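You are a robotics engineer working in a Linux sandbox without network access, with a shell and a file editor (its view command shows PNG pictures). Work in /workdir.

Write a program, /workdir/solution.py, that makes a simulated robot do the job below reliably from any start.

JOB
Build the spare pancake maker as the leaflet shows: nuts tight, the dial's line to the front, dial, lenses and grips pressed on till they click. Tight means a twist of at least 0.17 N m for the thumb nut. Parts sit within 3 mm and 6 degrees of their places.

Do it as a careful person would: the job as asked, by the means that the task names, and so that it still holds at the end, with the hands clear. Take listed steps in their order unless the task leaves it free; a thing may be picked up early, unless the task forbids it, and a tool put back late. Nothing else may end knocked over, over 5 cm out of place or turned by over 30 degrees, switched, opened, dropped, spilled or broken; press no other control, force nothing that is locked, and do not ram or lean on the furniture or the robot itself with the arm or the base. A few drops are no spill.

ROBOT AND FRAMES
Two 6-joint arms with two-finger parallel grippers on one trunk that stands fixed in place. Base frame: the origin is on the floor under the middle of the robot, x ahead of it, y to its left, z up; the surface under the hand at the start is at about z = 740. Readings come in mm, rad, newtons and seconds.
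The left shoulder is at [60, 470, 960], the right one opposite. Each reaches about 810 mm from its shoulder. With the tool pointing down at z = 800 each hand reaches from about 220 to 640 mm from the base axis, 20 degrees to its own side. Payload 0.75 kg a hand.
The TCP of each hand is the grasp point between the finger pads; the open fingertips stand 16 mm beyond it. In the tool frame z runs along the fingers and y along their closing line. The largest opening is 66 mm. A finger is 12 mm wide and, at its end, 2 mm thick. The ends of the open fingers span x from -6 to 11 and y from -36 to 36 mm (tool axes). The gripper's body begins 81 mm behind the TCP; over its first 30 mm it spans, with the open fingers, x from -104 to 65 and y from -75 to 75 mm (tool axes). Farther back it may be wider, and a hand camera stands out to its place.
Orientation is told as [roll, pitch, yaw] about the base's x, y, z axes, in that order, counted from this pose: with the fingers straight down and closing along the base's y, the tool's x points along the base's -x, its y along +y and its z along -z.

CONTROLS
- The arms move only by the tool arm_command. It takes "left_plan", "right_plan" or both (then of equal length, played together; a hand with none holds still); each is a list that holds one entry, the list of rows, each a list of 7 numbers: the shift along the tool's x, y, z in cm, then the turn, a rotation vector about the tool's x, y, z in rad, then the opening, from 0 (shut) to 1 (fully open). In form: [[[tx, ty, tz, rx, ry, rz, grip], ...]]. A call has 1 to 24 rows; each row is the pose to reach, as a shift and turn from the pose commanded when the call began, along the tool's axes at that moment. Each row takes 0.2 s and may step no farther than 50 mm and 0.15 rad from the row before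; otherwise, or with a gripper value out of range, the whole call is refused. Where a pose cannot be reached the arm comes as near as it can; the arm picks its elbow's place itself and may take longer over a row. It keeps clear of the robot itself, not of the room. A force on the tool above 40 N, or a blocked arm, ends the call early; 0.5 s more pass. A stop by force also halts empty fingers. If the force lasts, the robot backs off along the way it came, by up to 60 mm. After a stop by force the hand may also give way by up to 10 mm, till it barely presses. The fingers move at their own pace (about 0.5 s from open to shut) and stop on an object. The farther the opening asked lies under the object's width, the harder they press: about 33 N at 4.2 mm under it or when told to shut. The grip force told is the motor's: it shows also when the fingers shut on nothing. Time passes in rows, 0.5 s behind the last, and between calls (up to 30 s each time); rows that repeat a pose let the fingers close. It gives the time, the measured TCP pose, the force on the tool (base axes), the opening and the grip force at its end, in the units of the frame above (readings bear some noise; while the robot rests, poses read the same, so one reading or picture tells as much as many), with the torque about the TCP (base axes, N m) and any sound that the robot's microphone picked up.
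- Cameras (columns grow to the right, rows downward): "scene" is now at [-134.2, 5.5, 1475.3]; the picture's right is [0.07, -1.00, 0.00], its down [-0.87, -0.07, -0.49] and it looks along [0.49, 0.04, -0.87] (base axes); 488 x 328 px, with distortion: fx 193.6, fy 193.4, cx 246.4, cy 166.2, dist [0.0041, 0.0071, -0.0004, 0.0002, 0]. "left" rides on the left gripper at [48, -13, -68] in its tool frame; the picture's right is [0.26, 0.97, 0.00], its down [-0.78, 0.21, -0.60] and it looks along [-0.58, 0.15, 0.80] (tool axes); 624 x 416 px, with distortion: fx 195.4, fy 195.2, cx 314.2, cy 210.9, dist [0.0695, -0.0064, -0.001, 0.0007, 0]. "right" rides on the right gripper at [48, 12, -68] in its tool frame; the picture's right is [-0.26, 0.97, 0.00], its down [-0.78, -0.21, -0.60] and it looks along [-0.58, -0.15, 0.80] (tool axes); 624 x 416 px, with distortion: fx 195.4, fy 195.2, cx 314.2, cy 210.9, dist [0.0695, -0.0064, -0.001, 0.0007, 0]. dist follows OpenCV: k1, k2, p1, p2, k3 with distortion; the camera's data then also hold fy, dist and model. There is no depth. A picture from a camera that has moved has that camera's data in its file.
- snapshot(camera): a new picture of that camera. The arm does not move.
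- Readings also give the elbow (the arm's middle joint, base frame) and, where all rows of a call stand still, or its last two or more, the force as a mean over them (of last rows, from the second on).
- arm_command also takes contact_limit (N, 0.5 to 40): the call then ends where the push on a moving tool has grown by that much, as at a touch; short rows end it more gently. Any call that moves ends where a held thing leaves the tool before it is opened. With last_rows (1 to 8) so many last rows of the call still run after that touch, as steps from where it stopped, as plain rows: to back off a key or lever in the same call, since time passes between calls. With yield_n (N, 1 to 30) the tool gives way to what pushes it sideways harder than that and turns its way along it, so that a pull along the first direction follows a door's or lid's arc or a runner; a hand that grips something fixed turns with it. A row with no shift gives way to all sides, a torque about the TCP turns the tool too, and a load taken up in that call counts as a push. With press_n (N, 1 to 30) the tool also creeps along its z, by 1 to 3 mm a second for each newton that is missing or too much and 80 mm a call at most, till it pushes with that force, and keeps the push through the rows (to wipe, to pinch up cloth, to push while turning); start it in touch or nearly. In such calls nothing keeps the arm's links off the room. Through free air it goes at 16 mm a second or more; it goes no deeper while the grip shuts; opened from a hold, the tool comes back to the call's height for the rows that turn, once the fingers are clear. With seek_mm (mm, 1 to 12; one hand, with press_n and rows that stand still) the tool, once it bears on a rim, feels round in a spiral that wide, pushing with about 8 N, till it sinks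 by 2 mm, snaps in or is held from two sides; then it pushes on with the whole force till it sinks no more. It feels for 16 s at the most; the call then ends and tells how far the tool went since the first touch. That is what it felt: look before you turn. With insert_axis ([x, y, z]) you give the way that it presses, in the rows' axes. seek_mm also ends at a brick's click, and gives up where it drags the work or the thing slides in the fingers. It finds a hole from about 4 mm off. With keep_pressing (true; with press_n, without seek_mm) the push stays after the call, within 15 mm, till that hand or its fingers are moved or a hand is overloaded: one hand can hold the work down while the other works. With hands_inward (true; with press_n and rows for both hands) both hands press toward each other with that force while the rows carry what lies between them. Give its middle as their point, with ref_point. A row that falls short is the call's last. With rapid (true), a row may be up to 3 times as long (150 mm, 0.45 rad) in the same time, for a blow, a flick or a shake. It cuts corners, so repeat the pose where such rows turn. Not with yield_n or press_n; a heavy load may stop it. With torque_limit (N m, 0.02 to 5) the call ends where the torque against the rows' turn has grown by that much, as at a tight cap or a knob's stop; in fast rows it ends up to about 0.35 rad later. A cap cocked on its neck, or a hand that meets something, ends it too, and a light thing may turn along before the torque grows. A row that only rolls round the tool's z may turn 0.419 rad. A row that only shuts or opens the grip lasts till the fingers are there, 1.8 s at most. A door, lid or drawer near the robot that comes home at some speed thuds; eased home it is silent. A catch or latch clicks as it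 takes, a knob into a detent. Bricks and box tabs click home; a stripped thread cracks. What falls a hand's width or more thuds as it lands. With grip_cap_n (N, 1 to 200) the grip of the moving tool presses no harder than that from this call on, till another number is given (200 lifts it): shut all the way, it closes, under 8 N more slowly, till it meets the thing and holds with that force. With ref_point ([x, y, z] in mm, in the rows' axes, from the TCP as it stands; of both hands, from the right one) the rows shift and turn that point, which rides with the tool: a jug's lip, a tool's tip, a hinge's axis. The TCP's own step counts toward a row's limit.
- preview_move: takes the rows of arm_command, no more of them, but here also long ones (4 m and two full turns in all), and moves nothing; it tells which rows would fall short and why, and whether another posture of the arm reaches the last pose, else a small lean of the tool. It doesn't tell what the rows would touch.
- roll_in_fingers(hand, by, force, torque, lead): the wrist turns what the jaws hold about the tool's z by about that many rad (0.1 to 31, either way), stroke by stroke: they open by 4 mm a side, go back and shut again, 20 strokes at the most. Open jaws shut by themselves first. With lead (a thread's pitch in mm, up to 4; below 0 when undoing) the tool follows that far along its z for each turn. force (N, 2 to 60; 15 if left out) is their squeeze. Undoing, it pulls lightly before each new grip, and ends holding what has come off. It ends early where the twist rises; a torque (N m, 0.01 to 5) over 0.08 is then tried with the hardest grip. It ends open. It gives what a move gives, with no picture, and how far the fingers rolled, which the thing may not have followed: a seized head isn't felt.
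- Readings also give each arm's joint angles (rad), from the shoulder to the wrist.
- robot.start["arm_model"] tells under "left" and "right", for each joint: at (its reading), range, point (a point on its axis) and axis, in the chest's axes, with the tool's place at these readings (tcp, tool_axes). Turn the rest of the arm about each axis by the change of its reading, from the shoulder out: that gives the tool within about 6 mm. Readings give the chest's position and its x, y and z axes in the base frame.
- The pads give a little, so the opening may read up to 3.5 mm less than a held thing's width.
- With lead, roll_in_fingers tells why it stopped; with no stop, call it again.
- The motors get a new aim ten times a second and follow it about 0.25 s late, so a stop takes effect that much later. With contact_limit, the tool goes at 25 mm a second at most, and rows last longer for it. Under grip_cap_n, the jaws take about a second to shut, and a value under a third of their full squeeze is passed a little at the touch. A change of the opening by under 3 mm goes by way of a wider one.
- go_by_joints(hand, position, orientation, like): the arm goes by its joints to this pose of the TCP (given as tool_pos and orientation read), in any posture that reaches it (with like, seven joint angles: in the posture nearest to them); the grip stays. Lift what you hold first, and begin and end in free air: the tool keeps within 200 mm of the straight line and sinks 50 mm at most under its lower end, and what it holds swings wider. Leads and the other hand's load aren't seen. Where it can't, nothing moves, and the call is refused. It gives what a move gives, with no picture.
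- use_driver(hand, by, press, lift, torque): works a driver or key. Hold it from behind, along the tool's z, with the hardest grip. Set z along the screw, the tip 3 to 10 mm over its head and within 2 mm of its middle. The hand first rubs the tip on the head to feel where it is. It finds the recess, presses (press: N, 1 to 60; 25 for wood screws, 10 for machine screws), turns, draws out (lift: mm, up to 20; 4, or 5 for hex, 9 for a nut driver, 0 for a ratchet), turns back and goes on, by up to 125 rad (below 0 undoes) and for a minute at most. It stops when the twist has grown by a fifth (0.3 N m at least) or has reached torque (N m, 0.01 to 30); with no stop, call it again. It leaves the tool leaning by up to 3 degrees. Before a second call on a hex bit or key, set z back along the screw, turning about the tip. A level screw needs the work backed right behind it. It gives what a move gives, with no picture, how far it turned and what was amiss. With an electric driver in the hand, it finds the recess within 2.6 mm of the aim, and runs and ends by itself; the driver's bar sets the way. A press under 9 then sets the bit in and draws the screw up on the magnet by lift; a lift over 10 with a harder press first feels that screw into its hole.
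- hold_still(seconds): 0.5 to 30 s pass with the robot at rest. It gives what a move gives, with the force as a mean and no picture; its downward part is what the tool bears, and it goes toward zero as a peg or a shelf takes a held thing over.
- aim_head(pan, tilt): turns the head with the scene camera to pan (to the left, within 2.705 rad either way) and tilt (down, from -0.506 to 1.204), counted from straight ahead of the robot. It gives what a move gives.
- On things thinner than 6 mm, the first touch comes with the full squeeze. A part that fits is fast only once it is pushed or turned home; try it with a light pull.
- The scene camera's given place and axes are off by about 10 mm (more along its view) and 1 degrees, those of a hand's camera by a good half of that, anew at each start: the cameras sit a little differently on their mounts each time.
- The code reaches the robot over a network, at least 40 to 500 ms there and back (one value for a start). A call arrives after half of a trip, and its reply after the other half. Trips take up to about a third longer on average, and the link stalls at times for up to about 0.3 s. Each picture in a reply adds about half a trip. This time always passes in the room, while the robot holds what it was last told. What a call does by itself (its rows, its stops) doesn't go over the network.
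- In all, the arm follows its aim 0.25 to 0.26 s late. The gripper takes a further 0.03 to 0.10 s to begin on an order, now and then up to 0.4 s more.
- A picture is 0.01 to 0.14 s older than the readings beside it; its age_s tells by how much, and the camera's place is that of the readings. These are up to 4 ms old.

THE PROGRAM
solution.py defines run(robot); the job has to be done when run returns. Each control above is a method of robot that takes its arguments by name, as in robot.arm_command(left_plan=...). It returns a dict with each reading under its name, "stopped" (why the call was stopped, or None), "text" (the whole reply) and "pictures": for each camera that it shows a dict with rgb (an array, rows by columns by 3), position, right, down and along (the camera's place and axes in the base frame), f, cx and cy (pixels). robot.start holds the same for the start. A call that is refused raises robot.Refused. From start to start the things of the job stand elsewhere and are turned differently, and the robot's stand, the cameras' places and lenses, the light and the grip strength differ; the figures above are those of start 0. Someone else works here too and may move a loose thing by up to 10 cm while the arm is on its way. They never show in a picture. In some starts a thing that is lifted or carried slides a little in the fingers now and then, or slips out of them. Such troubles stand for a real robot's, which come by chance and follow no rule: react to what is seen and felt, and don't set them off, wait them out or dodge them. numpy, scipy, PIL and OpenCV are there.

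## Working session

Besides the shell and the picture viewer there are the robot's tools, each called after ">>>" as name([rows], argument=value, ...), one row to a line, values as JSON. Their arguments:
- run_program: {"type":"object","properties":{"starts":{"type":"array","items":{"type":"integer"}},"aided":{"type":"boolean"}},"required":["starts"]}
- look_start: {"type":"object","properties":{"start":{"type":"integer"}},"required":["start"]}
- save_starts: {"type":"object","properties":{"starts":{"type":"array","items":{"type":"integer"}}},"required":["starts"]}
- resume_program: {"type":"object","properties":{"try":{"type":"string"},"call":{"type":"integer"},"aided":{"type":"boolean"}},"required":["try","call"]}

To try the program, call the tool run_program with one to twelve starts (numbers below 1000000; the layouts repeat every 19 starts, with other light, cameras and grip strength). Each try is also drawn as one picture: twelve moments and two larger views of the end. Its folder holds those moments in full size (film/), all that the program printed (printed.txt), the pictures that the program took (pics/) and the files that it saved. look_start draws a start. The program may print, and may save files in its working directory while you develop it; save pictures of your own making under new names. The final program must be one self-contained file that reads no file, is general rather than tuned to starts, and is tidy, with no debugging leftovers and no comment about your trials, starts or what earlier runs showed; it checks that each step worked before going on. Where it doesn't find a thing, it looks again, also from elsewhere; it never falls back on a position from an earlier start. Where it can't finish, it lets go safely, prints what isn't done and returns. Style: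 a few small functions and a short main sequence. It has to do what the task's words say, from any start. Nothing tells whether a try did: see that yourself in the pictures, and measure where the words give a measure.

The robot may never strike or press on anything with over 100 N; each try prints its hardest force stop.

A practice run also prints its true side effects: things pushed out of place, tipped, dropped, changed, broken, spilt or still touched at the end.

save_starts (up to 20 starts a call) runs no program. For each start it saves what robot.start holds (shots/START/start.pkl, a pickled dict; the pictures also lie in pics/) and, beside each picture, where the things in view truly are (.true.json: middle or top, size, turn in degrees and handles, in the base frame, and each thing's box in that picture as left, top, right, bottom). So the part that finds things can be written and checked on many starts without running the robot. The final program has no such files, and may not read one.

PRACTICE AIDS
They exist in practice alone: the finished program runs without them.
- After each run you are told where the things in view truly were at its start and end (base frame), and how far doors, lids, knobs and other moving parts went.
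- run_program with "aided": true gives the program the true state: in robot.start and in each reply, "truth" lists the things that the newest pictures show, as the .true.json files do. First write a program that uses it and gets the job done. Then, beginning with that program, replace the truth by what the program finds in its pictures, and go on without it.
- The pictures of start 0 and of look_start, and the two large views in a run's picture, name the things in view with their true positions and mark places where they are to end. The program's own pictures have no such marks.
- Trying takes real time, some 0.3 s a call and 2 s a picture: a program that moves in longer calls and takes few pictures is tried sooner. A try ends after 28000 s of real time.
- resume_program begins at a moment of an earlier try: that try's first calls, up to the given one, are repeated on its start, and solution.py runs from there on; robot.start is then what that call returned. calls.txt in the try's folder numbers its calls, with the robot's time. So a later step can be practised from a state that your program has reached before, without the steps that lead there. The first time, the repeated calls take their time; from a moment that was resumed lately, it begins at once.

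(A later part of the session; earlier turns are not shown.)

```bash
cd /workdir && ls && wc -l src/*.py && cat x/e13.py
```

```text
__pycache__
all17.sh
base0.py
build.sh
bund.py
cal0.pkl
cams.pkl
ck.py
clean11.py
clean12.py
dev.py
ed.py
fin.py
fing.py
halts.py
hb.pkl
hb2.pkl
mb.py
mb1.pkl
mb2.pkl
mb3.pkl
mock
mock.py
mods.py
nut.sh
off.py
p1.py
p10.py
p11.py
p12.py
p2.py
p3.py
p4.py
p5.py
p6.py
p7.py
p8.py
p9.py
pan.py
parts.pkl
pics
rows.pkl
runs
sheet.py
shots
show.py
solution.py
src
src_old10
src_old11
src_old12
src_old4
src_old5
src_old7
src_old9
start0
t1.py
t10.py
t11.py
t12.py
t13.py
t14.py
t15.py
t16.py
t17.py
t18.py
t19.py
t2.py
t20.py
t21.py
t22.py
t23.py
t24.py
t25.py
t26.py
t27.py
t28.py
t29.py
t3.py
t30.py
t31.py
t32.py
t33.py
t34.py
t35.py
t36.py
t37.py
t38.py
t39.py
t4.py
t40.py
t41.py
t42.py
t43.py
t44.py
t45.py
t46.py
t47.py
t48.py
t49.py
t5.py
t50.py
t51.py
t52.py
t53.py
t54.py
t55.py
t56.py
t57.py
t58.py
t6.py
t7.py
t8.py
t9.py
tools.py
tr.sh
v
x
zoom.py
   104 src/a_geometry.py
   179 src/b_solids.py
    66 src/c_parts.py
   155 src/d_vision.py
   186 src/e_arm.py
    74 src/f_world.py
   282 src/g_hand.py
   457 src/i_plan.py
   203 src/j_find.py
   409 src/k_moves.py
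   183 src/m_main.py
  2298 total

MAXT=30
KINDS={0:['nut','grip','red lens','fuse','nut2'],1:['insulator','green lens','thermostat','dial','dial2']}[START%2]
def tweak(spy,G):
    right0=rightings
    @functools.cache
    def rightings2(kind):
        if kind in FALLEN: return right0(kind)
        points,ways=skeleton(MODELS[kind]),[]
        for number,grasp in enumerate(grasps(kind)):
            rotation=turn(-grasp[:3,1]*math.radians(82)*np.sign(grasp[2,0]))
            if kind=='thermostat' and (rotation@(0,-1,0))[2]>0: continue
            if rotation[2]@grasp[:3,2]<-0.62: ways.append((number,pose(UP*(2-(points@rotation[2]).min()),rotation),0))
        return tuple(np.array(c) for c in zip(*ways))
    G['rightings']=rightings2
    def tr(kind,near):
        T=[t for t in spy.truth or [] if NAMES.get(t['name'],('',))[0]==kind]
        t=min(T,key=lambda t:norm(np.array(t['centre'][:2])-near[:2]),default=None)
        return t and (t['centre'],t['tilt'],t['yaw'])
    cl=close_looks
    def cl2(b,part,count):
        for s in cl(b,part,count):
            spy.keep(tag='close',pic=spy.pics,h=s.hand.side,cam=s.hand.camera(),mount=s.hand.mount.value,cast=s.hand.cast,frame=part.frame(),kind=part.kind,truth=tr(proper(part.kind),part.frame()[:3,3]),axis=spy.axis,parts=[(p.kind,p.frame()) for p in b.parts if p is not part])
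            yield s
    G['close_looks']=cl2
    def found(b,kind):
        "search and examine; returns the part"
        for k in range(2):
            try:
                search(b); p=[p for p in b.parts if p.doubtful and proper(p.kind)==kind][0]; spy.say('FOUND',p.kind,p.frame()[:3,3],tr(kind,p.frame()[:3,3]))
                examine(b,p); ax=(p.frame()@FALLEN.get(p.kind,np.eye(4)))[:3,2]
                spy.say('EXAMINED',p.kind,p.frame()[:3,3],'axis',ax*10,'expected',spy.axis*10,tr(kind,p.frame()[:3,3])); return p
            except Trouble as e:
                spy.say('!! found',e)
                if 'made out' in str(e): p.lost=False; return p
    def test(b,name):
        kind=name.rstrip('2'); twice=name!=kind
        if kind=='fuse': HOLDS['fuse']=Hold(25,12,[(0,0,90)],2); grasps.cache_clear()
        HOLDS[kind].lean=0.9
        plan=min((righting_plan(b,p) for p in b.loose(kind)),key=lambda p:p.cost); part=plan.part
        spy.say('==== TIP',name,plan.cost,plan.goal[:3,3])
        if plan.cost>20: return
        touch_down(b,pick(b,plan),plan.goal); F=part.frame(); spy.axis=F[:3,2]
        b.hand_over(part,None,F,SHOVE); part.lost=True; let_go(plan.hand,plan.hand.opening+4)
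        if kind=='fuse': HOLDS['fuse']=Hold(14,13.5,[(0,0,0)],2); grasps.cache_clear()
        HOLDS[kind].lean=0.5
        for rnd in range(4):
            p=found(b,kind)
            if p is None: return
            t=tr(kind,p.frame()[:3,3])
            if t and t[1]<10:
                p.kind=kind; return
            want=[k for k in ways_to_lie(kind)[1:] if ('down' in k)==(t[1]>135)][0] if t else p.kind
            ax=(p.frame()@FALLEN.get(p.kind,np.eye(4)))[:3,2]
            if p.kind!=want or 'down' not in want and ax[:2]@unit(spy.axis[:2])<0.7:
                spy.say('OVERRIDE',want); p.kind=want
                h=min(b.hands,key=lambda h:norm(h.frame()[:3,3]-p.frame()[:3,3])); s=Sight(h)
                D=[d for d in s.drawings([want],upright(*p.frame()[:3,3]),8,24) if 'down' in want or (d.frame@FALLEN[want])[:2,2]@unit(spy.axis[:2])>0.7]
                spy.say('confirm',confirm(b,h,p,max(D,key=lambda d:d.gain).frame))
            for k in range(2):
                if twice and rnd==0:
                    keep=FALLEN[p.kind]; FALLEN[p.kind]=keep@pose(rotation=turn((math.pi,0,0))); right0.cache_clear(); rightings2.cache_clear()
                plan=righting_plan(b,p); spy.say('== STAND UP',p.kind,plan.cost,plan.hand.side,p.frame()[:3,3],'->',plan.goal[:3,3],'leans',math.degrees(tilt_of(plan.grasp)),math.degrees(tilt_of(plan.goal@plan.grasp)))
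                try: stand_up(b,p)
                finally:
                    if twice and rnd==0: FALLEN[p.kind]=keep; right0.cache_clear(); rightings2.cache_clear()
                spy.axis=(p.frame()@FALLEN[p.kind])[:3,2]
                if p.lost: break
    def main2(robot):
        b=Bench(robot); survey(b); search(b)
        for p in b.parts: p.doubtful=False
        for name in KINDS:
            try: test(b,name)
            except Exception as e:
                spy.say('!!!! FAIL',name,traceback.format_exc()[-400:])
                with contextlib.suppress(Exception): free_hands(b)
            for p in b.parts: p.doubtful=False
    G['main']=main2
```

```bash
cd /workdir && cat src/a_geometry.py src/b_solids.py src/c_parts.py src/d_vision.py
```

```text
"""Builds the spare pancake maker in the leaflet's order.

The joints read some degrees wrong, so every grasp and every fit is steered by the hand's camera: the edges of
simple solid models of the parts are matched to the picture. Lengths are in mm, angles in rad, poses are 4 x 4.
"""
import contextlib
import functools
import itertools
import math
from collections import Counter
from dataclasses import dataclass

import cv2
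import numpy as np
from scipy.spatial import ConvexHull, cKDTree
from scipy.spatial.distance import cdist
from scipy.spatial.transform import Rotation

TABLE = 740.0
UP = np.array([0.0, 0.0, 1.0])


class Trouble(Exception):
    """A step did not work."""


class Halt(Trouble):
    """A move was stopped before its end."""


# ---------------------------------------------------------------- poses

def turn(vector):
    return cv2.Rodrigues(np.asarray(vector, float))[0]


def turn_vector(rotation):
    return Rotation.from_matrix(rotation[:3, :3]).as_rotvec()


def pose(place=(0, 0, 0), rotation=np.eye(3)):
    result = np.eye(4)
    result[:3, :3], result[:3, 3] = rotation, place
    return result


def upright(x, y, z=TABLE, yaw=0.0):
    return pose((x, y, z), turn((0, 0, yaw)))


def inverse(frame):
    return pose(-frame[:3, :3].T @ frame[:3, 3], frame[:3, :3].T)


def carry(frame, points):
    return np.asarray(points, float) @ frame[:3, :3].T + frame[:3, 3]


def carry_all(frames, points):
    return np.einsum("...ij,pj->...pi", frames[..., :3, :3], points) + frames[..., None, :3, 3]


def nudged(frame, step):
    """The frame shifted by step[:3] and turned by step[3:], along its own axes."""
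    return frame @ pose(step[:3], turn(step[3:]))


def step_between(first, second):
    relative = inverse(first) @ second
    return np.r_[relative[:3, 3], turn_vector(relative)]


def between(start, end, count):
    return np.array([nudged(start, step_between(start, end) * share) for share in np.linspace(0, 1, count)])


def adjoint(frame):
    """Turns small steps along the axes of a frame into steps along the axes that the frame is given in."""
    rotation = frame[:3, :3]
    return np.block([[rotation, np.cross(frame[:3, 3], rotation.T).T], [0 * rotation, rotation]])


def shifted(frame, shift):
    return pose(frame[:3, 3] + shift, frame[:3, :3])


def yaw_of(frame):
    return math.atan2(frame[1, 0], frame[0, 0])


def wrap(angle, period=2 * math.pi):
    return (angle + period / 2) % period - period / 2


def norm(vectors):
    return np.linalg.norm(vectors, axis=-1)


def unit(vectors):
    return vectors / (norm(vectors)[..., None] + 1e-12)


def polar(radius, degrees):
    return radius * math.cos(math.radians(degrees)), radius * math.sin(math.radians(degrees))


# ---------------------------------------------------------------- solids: their edges, and where rays enter them

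PAINT = 0.02


def spaced(length):
    count = int(np.clip(round(length / 2.0), 3, 150))
    return (np.arange(count)[:, None] + 0.5) / count


def line(start, end):
    start, end = np.asarray(start, float), np.asarray(end, float)
    share = spaced(norm(end - start))
    return np.c_[start + share * (end - start), np.tile(unit(end - start), (len(share), 1))]


def circle(centre, radius, z):
    angle = 2 * math.pi * spaced(max(2 * math.pi * radius, 32))
    return np.c_[centre + radius * np.c_[np.cos(angle), np.sin(angle)], 0 * angle + z,
                 -np.sin(angle), np.cos(angle), 0 * angle]


def within_radius(offset, rays, radius):
    """The stretch of each ray that lies within the radius of an axis; offset and rays are square to that axis."""
    a, b = (rays ** 2).sum(-1) + 1e-12, (rays * offset).sum(-1)
    square = b * b - a * ((offset ** 2).sum(-1) - radius ** 2)
    root = np.sqrt(np.maximum(square, 0))
    return np.where(square > 0, (-b - root) / a, np.inf), (-b + root) / a


def within_heights(eye, rays, low, high):
    ends = (np.array([[low], [high]]) - eye[2]) / (rays[:, 2] + 1e-12)
    return ends.min(0), ends.max(0)


class Round:
    """An upright cylinder or tube. One with no height is a painted disc; a smooth one shows only its outline."""

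    def __init__(self, colour, radius, low, high, at=(0, 0), bore=0.0, smooth=False):
        self.colour, self.radius, self.low, self.high, self.bore = colour, radius, low, max(high, low + PAINT), bore
        self.at, self.smooth = np.array(at, float), smooth

    def edges(self, eye):
        result = [circle(self.at, radius, self.high) for radius in (self.radius, self.bore) if radius]
        if self.high - self.low > 1:
            result.append(circle(self.at, self.radius, self.low))
            away = eye[:2] - self.at
            spread = math.degrees(math.acos(min(self.radius / norm(away), 1)))
            for side in (-spread, spread):
                foot = self.at + polar(self.radius + 0.02, math.degrees(math.atan2(away[1], away[0])) + side)
                result.append(line((*foot, self.low), (*foot, self.high)))
        return np.vstack(result)

    def enter(self, eye, rays):
        top, bottom = within_heights(eye, rays, self.low, self.high)
        near, far = within_radius(eye[:2] - self.at, rays[:, :2], self.radius)
        depth = np.maximum(top, near)
        if self.bore:
            inside, wall = within_radius(eye[:2] - self.at, rays[:, :2], self.bore)
            depth = np.where((inside < depth) & (depth < wall), wall, depth)
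        return np.where((depth < np.minimum(bottom, far)) & (depth > 0), depth, np.inf), depth == top


class Prism:
    """An upright convex prism, its corners counter-clockwise. One with no height is a painted patch."""
    smooth = False

    def __init__(self, colour, corners, low, high):
        self.colour, self.corners, self.low, self.high = colour, np.array(corners, float), low, max(high, low + PAINT)

    def edges(self, eye):
        result = []
        for a, b in zip(self.corners, np.roll(self.corners, -1, 0)):
            result.append(line((*a, self.high), (*b, self.high)))
            if self.high - self.low > 1:
                result += [line((*a, self.low), (*b, self.low)), line((*a, self.low), (*a, self.high))]
        return np.vstack(result)

    def enter(self, eye, rays):
        top, bottom = within_heights(eye, rays, self.low, self.high)
        outward = (np.roll(self.corners, -1, 0) - self.corners)[:, ::-1] * (1, -1)
        rate = rays[:, :2] @ outward.T + 1e-12
        crossing = ((self.corners - eye[:2]) * outward).sum(1) / rate
        depth = np.maximum(top, np.where(rate < 0, crossing, -np.inf).max(1))
        leave = np.minimum(bottom, np.where(rate > 0, crossing, np.inf).min(1))
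        return np.where((depth < leave) & (depth > 0), depth, np.inf), depth == top


class Rod:
    """A bent round rod along a level path."""
    smooth = False

    def __init__(self, colour, radius, path, z):
        self.colour, self.radius, self.path = colour, radius, np.array([(*point, z) for point in path], float)

    def edges(self, eye):
        axis = np.vstack([line(a, b) for a, b in zip(self.path, self.path[1:])])
        side = unit(np.cross(axis[:, 3:], eye - axis[:, :3])) * (self.radius + 0.05)
        return np.vstack([np.c_[axis[:, :3] + sign * side, axis[:, 3:]] for sign in (-1, 1)])

    def enter(self, eye, rays):
        along, length = unit(np.diff(self.path, axis=0)), norm(np.diff(self.path, axis=0))
        offset = eye - self.path[:-1]
        start, rate = (offset * along).sum(1), rays @ along.T
        depth = within_radius(offset - start[:, None] * along, rays[:, None] - rate[..., None] * along, self.radius)[0]
        reach = start + rate * np.minimum(depth, 1e6)
        depth = np.where((reach > -0.5) & (reach < length + 0.5) & (depth > 0), depth, np.inf).min(1)
        return depth, np.ones(len(rays), bool)


class Blade:
    """A fan of triangles round its first corner. Only the edges between the given corners count as its outline."""
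    smooth = False

    def __init__(self, colour, corners, outline):
        self.colour, self.corners, self.outline = colour, np.array(corners, float), outline

    def edges(self, eye):
        return np.vstack([line(self.corners[a], self.corners[b]) for a, b in self.outline])

    def enter(self, eye, rays):
        depth = np.full(len(rays), np.inf)
        for b, c in zip(self.corners[1:], self.corners[2:]):
            shares = rays @ np.linalg.inv(np.array([self.corners[0], b, c]) - eye)
            depth = np.minimum(depth, np.where((shares > 0).all(1), 1 / (shares.sum(1) + 1e-12), np.inf))
        return depth, np.ones(len(rays), bool)


class Placed:
    """A solid that stands at a pose."""

    def __init__(self, solid, frame):
        self.solid, self.frame, self.colour, self.smooth = solid, frame, solid.colour, solid.smooth

    def edges(self, eye):
        edges = self.solid.edges(carry(inverse(self.frame), eye))
        return np.c_[carry(self.frame, edges[:, :3]), edges[:, 3:] @ self.frame[:3, :3].T]

    def enter(self, eye, rays):
        depth, on_end = self.solid.enter(carry(inverse(self.frame), eye), rays @ self.frame[:3, :3])
        return depth, on_end == (abs(self.frame[2, 2]) > 0.7)


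def box(colour, width, depth, low, high, at=(0, 0)):
    return Prism(colour, np.array([(-1, -1), (1, -1), (1, 1), (-1, 1)]) * (width / 2, depth / 2) + at, low, high)


def cap(colour, radius, height, bevel):
    """A cylinder with a rounded upper edge."""
    return [Round(colour, radius - bevel * inward, 0, height - bevel * down, smooth=True)
            for inward, down in ((0, 0.8), (0.3, 0.28), (0.8, 0))]


def frame_of_bars(colour, width, depth, wall, low, high, at):
    """Four bars round an opening of that width and depth."""
    x, y = at
    return ([box(colour, width + 2 * wall, wall, low, high, (x, y + s * (depth + wall) / 2)) for s in (-1, 1)]
            + [box(colour, wall, depth, low, high, (x + s * (width + wall) / 2, y)) for s in (-1, 1)])


def skeleton(solids):
    return np.vstack([solid.edges(np.full(3, 1e3))[:, :3] for solid in solids])


def first_hit(bodies, eye, rays):
    """How far along each ray the first of the (solids, pose) bodies lies, its colour there, and a number per face."""
    depth, colour = np.full(len(rays), np.inf), np.tile(np.array(BLUE, float), (len(rays), 1))
    face = np.zeros(len(rays), int)
    for number, (solids, frame) in enumerate(bodies):
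        local_eye, local_rays = carry(inverse(frame), eye), rays @ frame[:3, :3]
        for index, solid in enumerate(solids):
            entry, on_top = solid.enter(local_eye, local_rays)
            nearer = np.flatnonzero(entry < depth)
            depth[nearer] = entry[nearer]
            face[nearer] = 1000 * number + 1 + (0 if solid.smooth else 1 + 2 * index + on_top[nearer])
            colour[nearer] = np.where(on_top[nearer], 1.0, 0.6)[:, None] * solid.colour
    return depth, colour, face


# ---------------------------------------------------------------- the parts; x to the right, y to the back, z up

BLUE, CREAM, WHITE, BLACK, DARK = (118, 135, 154), (205, 202, 187), (220, 219, 215), (45, 45, 45), (66, 64, 63)
YELLOW, BROWN, TEAL, RED, GREEN = (200, 167, 62), (111, 85, 70), (69, 125, 130), (182, 57, 53), (56, 154, 81)
DIM_CREAM, DIM_BLUE, METAL = (168, 165, 152), (75, 86, 98), (np.nan,) * 3
SIDES = (-1, 1)
PINS = [polar(45, angle) for angle in (90, 210, 330)]
STUDS = [polar(108, angle) for angle in (225, 45)]
PEGS = [(-113.4, 0), (113.4, 0)]
PANEL, FUSE, LAMP = -126.0, -34.0, 36.0

WEDGE = [(5.95, 0, 16), (-3.85, -0.4, 15), (-29.65, 6.6, -57), (16.05, 21.5, -34)]
KNUCKLE = [(x, y, z) for y in (3, 24)
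           for x, z in ((16, -34), (23.5, -43), (27.5, -54), (26, -66), (-27, -57), (-27, -85))]


def on_finger(points, side, opening):
    return (np.array(points) + (0, opening / 2, 0)) * (1, side, 1)


def ear(degrees, outline):
    corners = [(radius, -half) for radius, half in outline] + [(radius, half) for radius, half in outline[::-1]]
    return Prism(DARK, np.array(corners) @ turn((0, 0, math.radians(degrees)))[:2, :2].T, 0, 4.8)


def element_path():
    half = [(11, -75), (11, -63), (18.2, -54.9)] + [polar(57.8, angle) for angle in np.linspace(-66.4, 90, 12)]
    return half + [(-x, y) for x, y in half[-2::-1]]


MODELS = {
    "fingers": [Blade(BLACK, on_finger(WEDGE, s, 65.9), ((0, 1), (1, 2), (0, 3))) for s in SIDES],
    "housing": [Round(CREAM, 95.1, 4, 42.1, bore=91), Round(DIM_CREAM, 91, 4, 10),
                box(CREAM, 114.4, 79, 8, 10, (0, -119.3)),
                *frame_of_bars(CREAM, 107.1, 54.8, 3.25, 10, 14.9, (0, PANEL)),
                *frame_of_bars(BLACK, 35.25, 25.2, 3, 10, 14.8, (0, PANEL)),
                *frame_of_bars(BLACK, 15.25, 27.2, 3, 10, 14.8, (FUSE, PANEL)),
                *[Round(CREAM, 14.5, 3.2, 42.1, at) for at in STUDS], *[Round(METAL, 2.9, 42.1, 57, at) for at in STUDS],
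                *[Round(METAL, 3.4, 10, 30.7, at) for at in PINS],
                box(CREAM, 41.2, 11.7, 10, 31, (0, -81.9)), box(CREAM, 6.2, 11.7, 31, 40.1, (0, -81.9)),
                *[box(YELLOW, 8, 11.7, 31, 31, (11 * s, -81.9)) for s in SIDES]],
    "fuse": [box(YELLOW, 13.45, 25, 0.2, 16), *[box(METAL, 8.2, 4.2, 16, 16.1, (0, 8 * s)) for s in SIDES]],
    "thermostat": [box(BROWN, 33.4, 22.4, -0.4, 20.3), box(WHITE, 30.35, 5.4, 20.3, 20.3, (0, -8.4)),
                   Round(METAL, 2.7, 20.3, 38.8), *[box(YELLOW, 5.8, 6.6, 13.3, 14.3, (9 * s, 15.2)) for s in SIDES]],
    "cover": [box(TEAL, 105.7, 53.6, 0, 28), Round(BLACK, 4.65, 28, 28),
              *[Round(colour, radius, 28, top, (LAMP * s, 0)) for s, colour in zip(SIDES, (RED, GREEN))
                for radius, top in ((11, 28), (3.4, 37.8))],
              *[Round(WHITE, radius, 28, 28, polar(20.55, angle))
                for angle, radius in ((270, 1), (200, 1.5), (130, 2), (60, 2.5))]],
    "green lens": [Round(GREEN, 7.75, 0.3, 14, smooth=True)],
    "red lens": [Round(RED, 7.75, 0.3, 14, smooth=True)],
    "dial": [*cap(BLACK, 14.5, 14.9, 1.95), box(WHITE, 3.45, 13.1, 16.15, 16.15, (0, -7.25))],
    "shield": [Round(METAL, 72.3, 0, 11.3, bore=70.6), Round(METAL, 70.6, 0, 2.3), Round(METAL, 12.75, 2.3, 24),
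               *[Round(DIM_BLUE, 4.3, 2.3, 2.3, at) for at in PINS]],
    "insulator": [Round(WHITE, 17, 0, 17.8), Round(WHITE, 7.5, 17.8, 27), Round(BLACK, 3.9, 27, 27)],
    "element": [Rod(DARK, 3.9, element_path(), 4), *[Rod(YELLOW, 3.9, [(11 * s, -75), (11 * s, -87)], 4) for s in SIDES]],
    "plate": [Round(DARK, 95, 0, 9, bore=92), Round(DARK, 92, 0, 5),
              *[ear(angle, ((90, 18.5), (122, 11.8), (125.7, 5))) for angle in (0, 180)],
              *[ear(angle, ((90, 16.6), (116, 11), (121, 4.9))) for angle in (45, 225)],
              *[Round(METAL, 5.35, 4.8, 31, at) for at in PEGS], *[Round(METAL, 4.2, 4.8, 4.8, at) for at in STUDS]],
    "nut": [Round(METAL, 12.15, 4.6, 15.1), Round(METAL, 4.5, 0, 4.6), Round(BLACK, 3.15, 15.1, 15.1)],
    "grip": cap(TEAL, 13, 34, 4),
    "rest": [box(METAL, 76, 128, 0, 3), *[box(METAL, 7, 128, 3, 20, (34.5 * s, 0)) for s in SIDES]],
}


# ---------------------------------------------------------------- matching models to a picture

LEEWAY = (0.9, 0.9, 0.5, 0.002, 0.002, 0.004)
FEWEST_EDGES = 6


class View:
    """A picture with its lens. Points and poses are given in the camera's frame."""

    def __init__(self, picture):
        self.rgb = cv2.GaussianBlur(picture["rgb"].astype(np.float32), (0, 0), 0.6)
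        self.focal = np.array([picture["f"], picture["fy"]])
        self.centre = np.array([picture["cx"], picture["cy"]])
        self.distortion = np.array(picture["dist"], float)
        self.told = pose(picture["position"], np.array([picture[k] for k in ("right", "down", "along")]).T)
        self.told[:3, :3] = turn(turn_vector(self.told))
        self.hidden = np.zeros(self.rgb.shape[:2], bool)

    def project(self, points):
        flat = np.clip(points[..., :2] / np.maximum(points[..., 2:], 1.0), -2.2, 2.2)
        x, y = flat[..., 0], flat[..., 1]
        k1, k2, p1, p2, k3 = self.distortion
        r = x * x + y * y
        gain = 1 + r * (k1 + r * (k2 + r * k3))
        bent = np.stack([x * gain + 2 * p1 * x * y + p2 * (r + 2 * x * x),
                         y * gain + p1 * (r + 2 * y * y) + 2 * p2 * x * y], -1)
        return bent * self.focal + self.centre

    def shows(self, points, margin=3):
        pixels = np.rint(self.project(points)).astype(int)
        limit = np.array(self.hidden.shape[::-1]) - 1
        inside = ((pixels >= margin) & (pixels <= limit - margin)).all(-1) & (points[..., 2] > 15)
        pixels = np.clip(pixels, 0, limit)
        return inside & ~self.hidden[pixels[..., 1], pixels[..., 0]]

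    def colours(self, pixels, image=None):
        return cv2.remap(self.rgb if image is None else image, pixels.astype(np.float32), None, cv2.INTER_LINEAR,
                         borderMode=cv2.BORDER_REPLICATE)


class Outline:
    """The visible edges of a body, each with the steps in colour to expect across it, with either side in shadow."""

    def __init__(self, view, solids, frame, others=()):
        edges = np.vstack([solid.edges(inverse(frame)[:3, 3]) for solid in solids])
        bodies, points = [(solids, frame), *others], carry(frame, edges[:, :3])
        index = np.flatnonzero(view.shows(points))
        index = index[first_hit(bodies, np.zeros(3), points[index])[0] > 1 - 0.5 / norm(points[index])]
        points, tangents = points[index], edges[index, 3:] @ frame[:3, :3].T
        across = np.cross(points, tangents)
        aside = unit(across) * norm(points)[:, None] * 0.003
        both_sides = np.vstack([points + aside, points - aside])
        _, colour, face = (np.split(hits, 2) for hits in first_hit(bodies, np.zeros(3), both_sides))
        step = colour[0] - colour[1]
        shiny = np.isnan(step).any(1)
        keep = (norm(across) > 0.3 * norm(points)) & (face[0] != face[1]) & (shiny | (norm(np.nan_to_num(step)) > 30))
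        self.view, self.points, self.shiny = view, edges[index[keep], :3], shiny[keep]
        self.steps = unit(np.nan_to_num([a * colour[0][keep] - b * colour[1][keep] for a, b in ((1, 1), (1, 2), (2, 1))]))
        self.slack = np.maximum(0.9, 0.55 * view.focal[0] / norm(points[keep]))
        pixels = view.project(points[keep])
        self.tangent = unit(view.project(points[keep] + 0.1 * tangents[keep]) - pixels)
        self.normal = self.tangent[:, ::-1] * (-1, 1)
        self.normal *= np.sign(((view.project((points + aside)[keep]) - pixels) * self.normal).sum(1))[:, None]

    def pixels(self, frame):
        return self.view.project(carry(frame, self.points))

    def motion(self, frame):
        """How the edge pixels move with the six small steps of the body: edges x 2 x 6."""
        sizes = np.array([0.01] * 3 + [1e-4] * 3)
        moved = np.stack([self.pixels(nudged(frame, step)) for step in np.diag(sizes)], -1)
        return (moved - self.pixels(frame)[..., None]) / sizes

    def response(self, change, some=slice(None)):
        """How well changes in colour (edges x places x 3) agree with the expected steps."""
        along = (change @ self.steps[:, some].transpose(1, 2, 0).astype(np.float32)).max(-1)
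        return np.where(self.shiny[some, None], 0.8 * norm(change), along)

    def match(self, frame, reach):
        """For each edge point: how far along its normal the picture's edge lies, and how clear it is (0 to 1)."""
        offsets = np.arange(-reach - 1.5, reach + 1.6, 0.5)
        spots = self.pixels(frame)[:, None] + offsets[:, None] * self.normal[:, None]
        profile = sum(self.view.colours(spots + k * self.tangent[:, None]) for k in (-1, 0, 1)) / 3
        strength, offsets = self.response(profile[:, 2:] - profile[:, :-2]), offsets[1:-1]
        before, middle, after = strength[:, :-2], strength[:, 1:-1], strength[:, 2:]
        peaks = np.where((middle >= before) & (middle > after) & (middle > 0), middle, 0)
        best = (np.sqrt(peaks) * np.exp(-0.5 * (offsets[1:-1] / reach) ** 2)).argmax(1)
        a, b, c, peak = (values[np.arange(len(best)), best] for values in (before, middle, after, peaks))
        fine = np.clip(0.5 * (a - c) / np.minimum(a - 2 * b + c, -1e-6), -1, 1)
        light = profile.mean((1, 2))
        return offsets[1:-1][best] + 0.5 * fine, np.clip((peak - 3) / (2 + 0.08 * light), 0, 1)

    def likely_steps(self, frame, spread, count):
        """The best few of many poses drawn from the covariance, as steps from the frame."""
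        steps = np.random.default_rng(0).normal(size=(3000, 6)) @ np.linalg.cholesky(1.5 * spread).T
        steps[0] = 0
        some = np.unique(np.linspace(0, len(self.points) - 1, 160).astype(int))
        shifts = self.motion(frame)[some] @ steps.T
        blur = np.clip(shifts.std(2).mean() / 6, 0.8, 2.5)
        soft = cv2.GaussianBlur(self.view.rgb, (0, 0), blur)
        spots, normal = self.pixels(frame)[some, None] + shifts.transpose(0, 2, 1), self.normal[some, None] * blur
        change = self.view.colours(spots + normal, soft) - self.view.colours(spots - normal, soft)
        order, chosen = np.argsort(-np.tanh(self.response(change, some) / 50).sum(0)), []
        for k in order[:200]:
            if len(chosen) < count and all(np.abs(shifts[..., k] - shifts[..., j]).mean() > blur for j in chosen):
                chosen.append(k)
        return steps[chosen]


@dataclass
class Fit:
    frame: np.ndarray
    information: np.ndarray
    quality: float


def refine(view, solids, start, expected, spread, others):
    """Pulls the model's edges onto the picture's, held near the expected pose by the covariance."""
    frame, stiffness, information, quality = start, np.linalg.inv(spread), np.zeros((6, 6)), 0.0
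    for number, reach in enumerate((4, 3, 2.5, 2, 1.5, 1.5)):
        if number in (0, 3):
            outline = Outline(view, solids, frame, others)
        if len(outline.points) < FEWEST_EDGES:
            return Fit(frame, np.zeros((6, 6)), 0.0)
        offset, clear = outline.match(frame, reach)
        slope = (outline.motion(frame) * outline.normal[..., None]).sum(1)
        step, drift = np.zeros(6), step_between(expected, frame)
        for _ in range(4):
            weight = clear / (1 + ((offset - slope @ step) / (0.35 * reach)) ** 2) ** 2
            weight *= 4 / (1 + len(weight) / 100)
            information = (slope.T * weight) @ slope
            step = np.linalg.solve(information + stiffness, slope.T @ (weight * offset) - stiffness @ drift)
        frame = nudged(frame, step)
        quality = np.mean(np.sqrt(clear) * np.exp(-((offset - slope @ step) / outline.slack) ** 2))
    return Fit(frame, information, quality)


def fit(view, solids, expected, spread, others=(), tries=3):
    """Finds a body in the picture, given its expected pose and the covariance of that pose.
    It is sought a little more widely than that, so that a wrong belief does not confirm itself."""
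    outline, wide = Outline(view, solids, expected, others), spread + np.diag(np.square(LEEWAY))
    if len(outline.points) < FEWEST_EDGES:
        return Fit(expected, np.zeros((6, 6)), 0.0)
    fits = [refine(view, solids, nudged(expected, step), expected, wide, others)
            for step in outline.likely_steps(expected, wide, tries)]
    best = max(fits, key=lambda found: found.quality)
    unsure = np.linalg.inv(np.linalg.inv(wide) + best.information / 100)
    fits = [refine(view, solids, nudged(best.frame, step), expected, wide, others)
            for step in outline.likely_steps(best.frame, unsure, 1)]
    best = max([best, *fits], key=lambda found: found.quality)
    pull = (best.information + np.linalg.inv(wide)) @ step_between(expected, best.frame)
    best.frame = nudged(expected, np.linalg.solve(best.information + np.linalg.inv(spread), pull))
    return best
```

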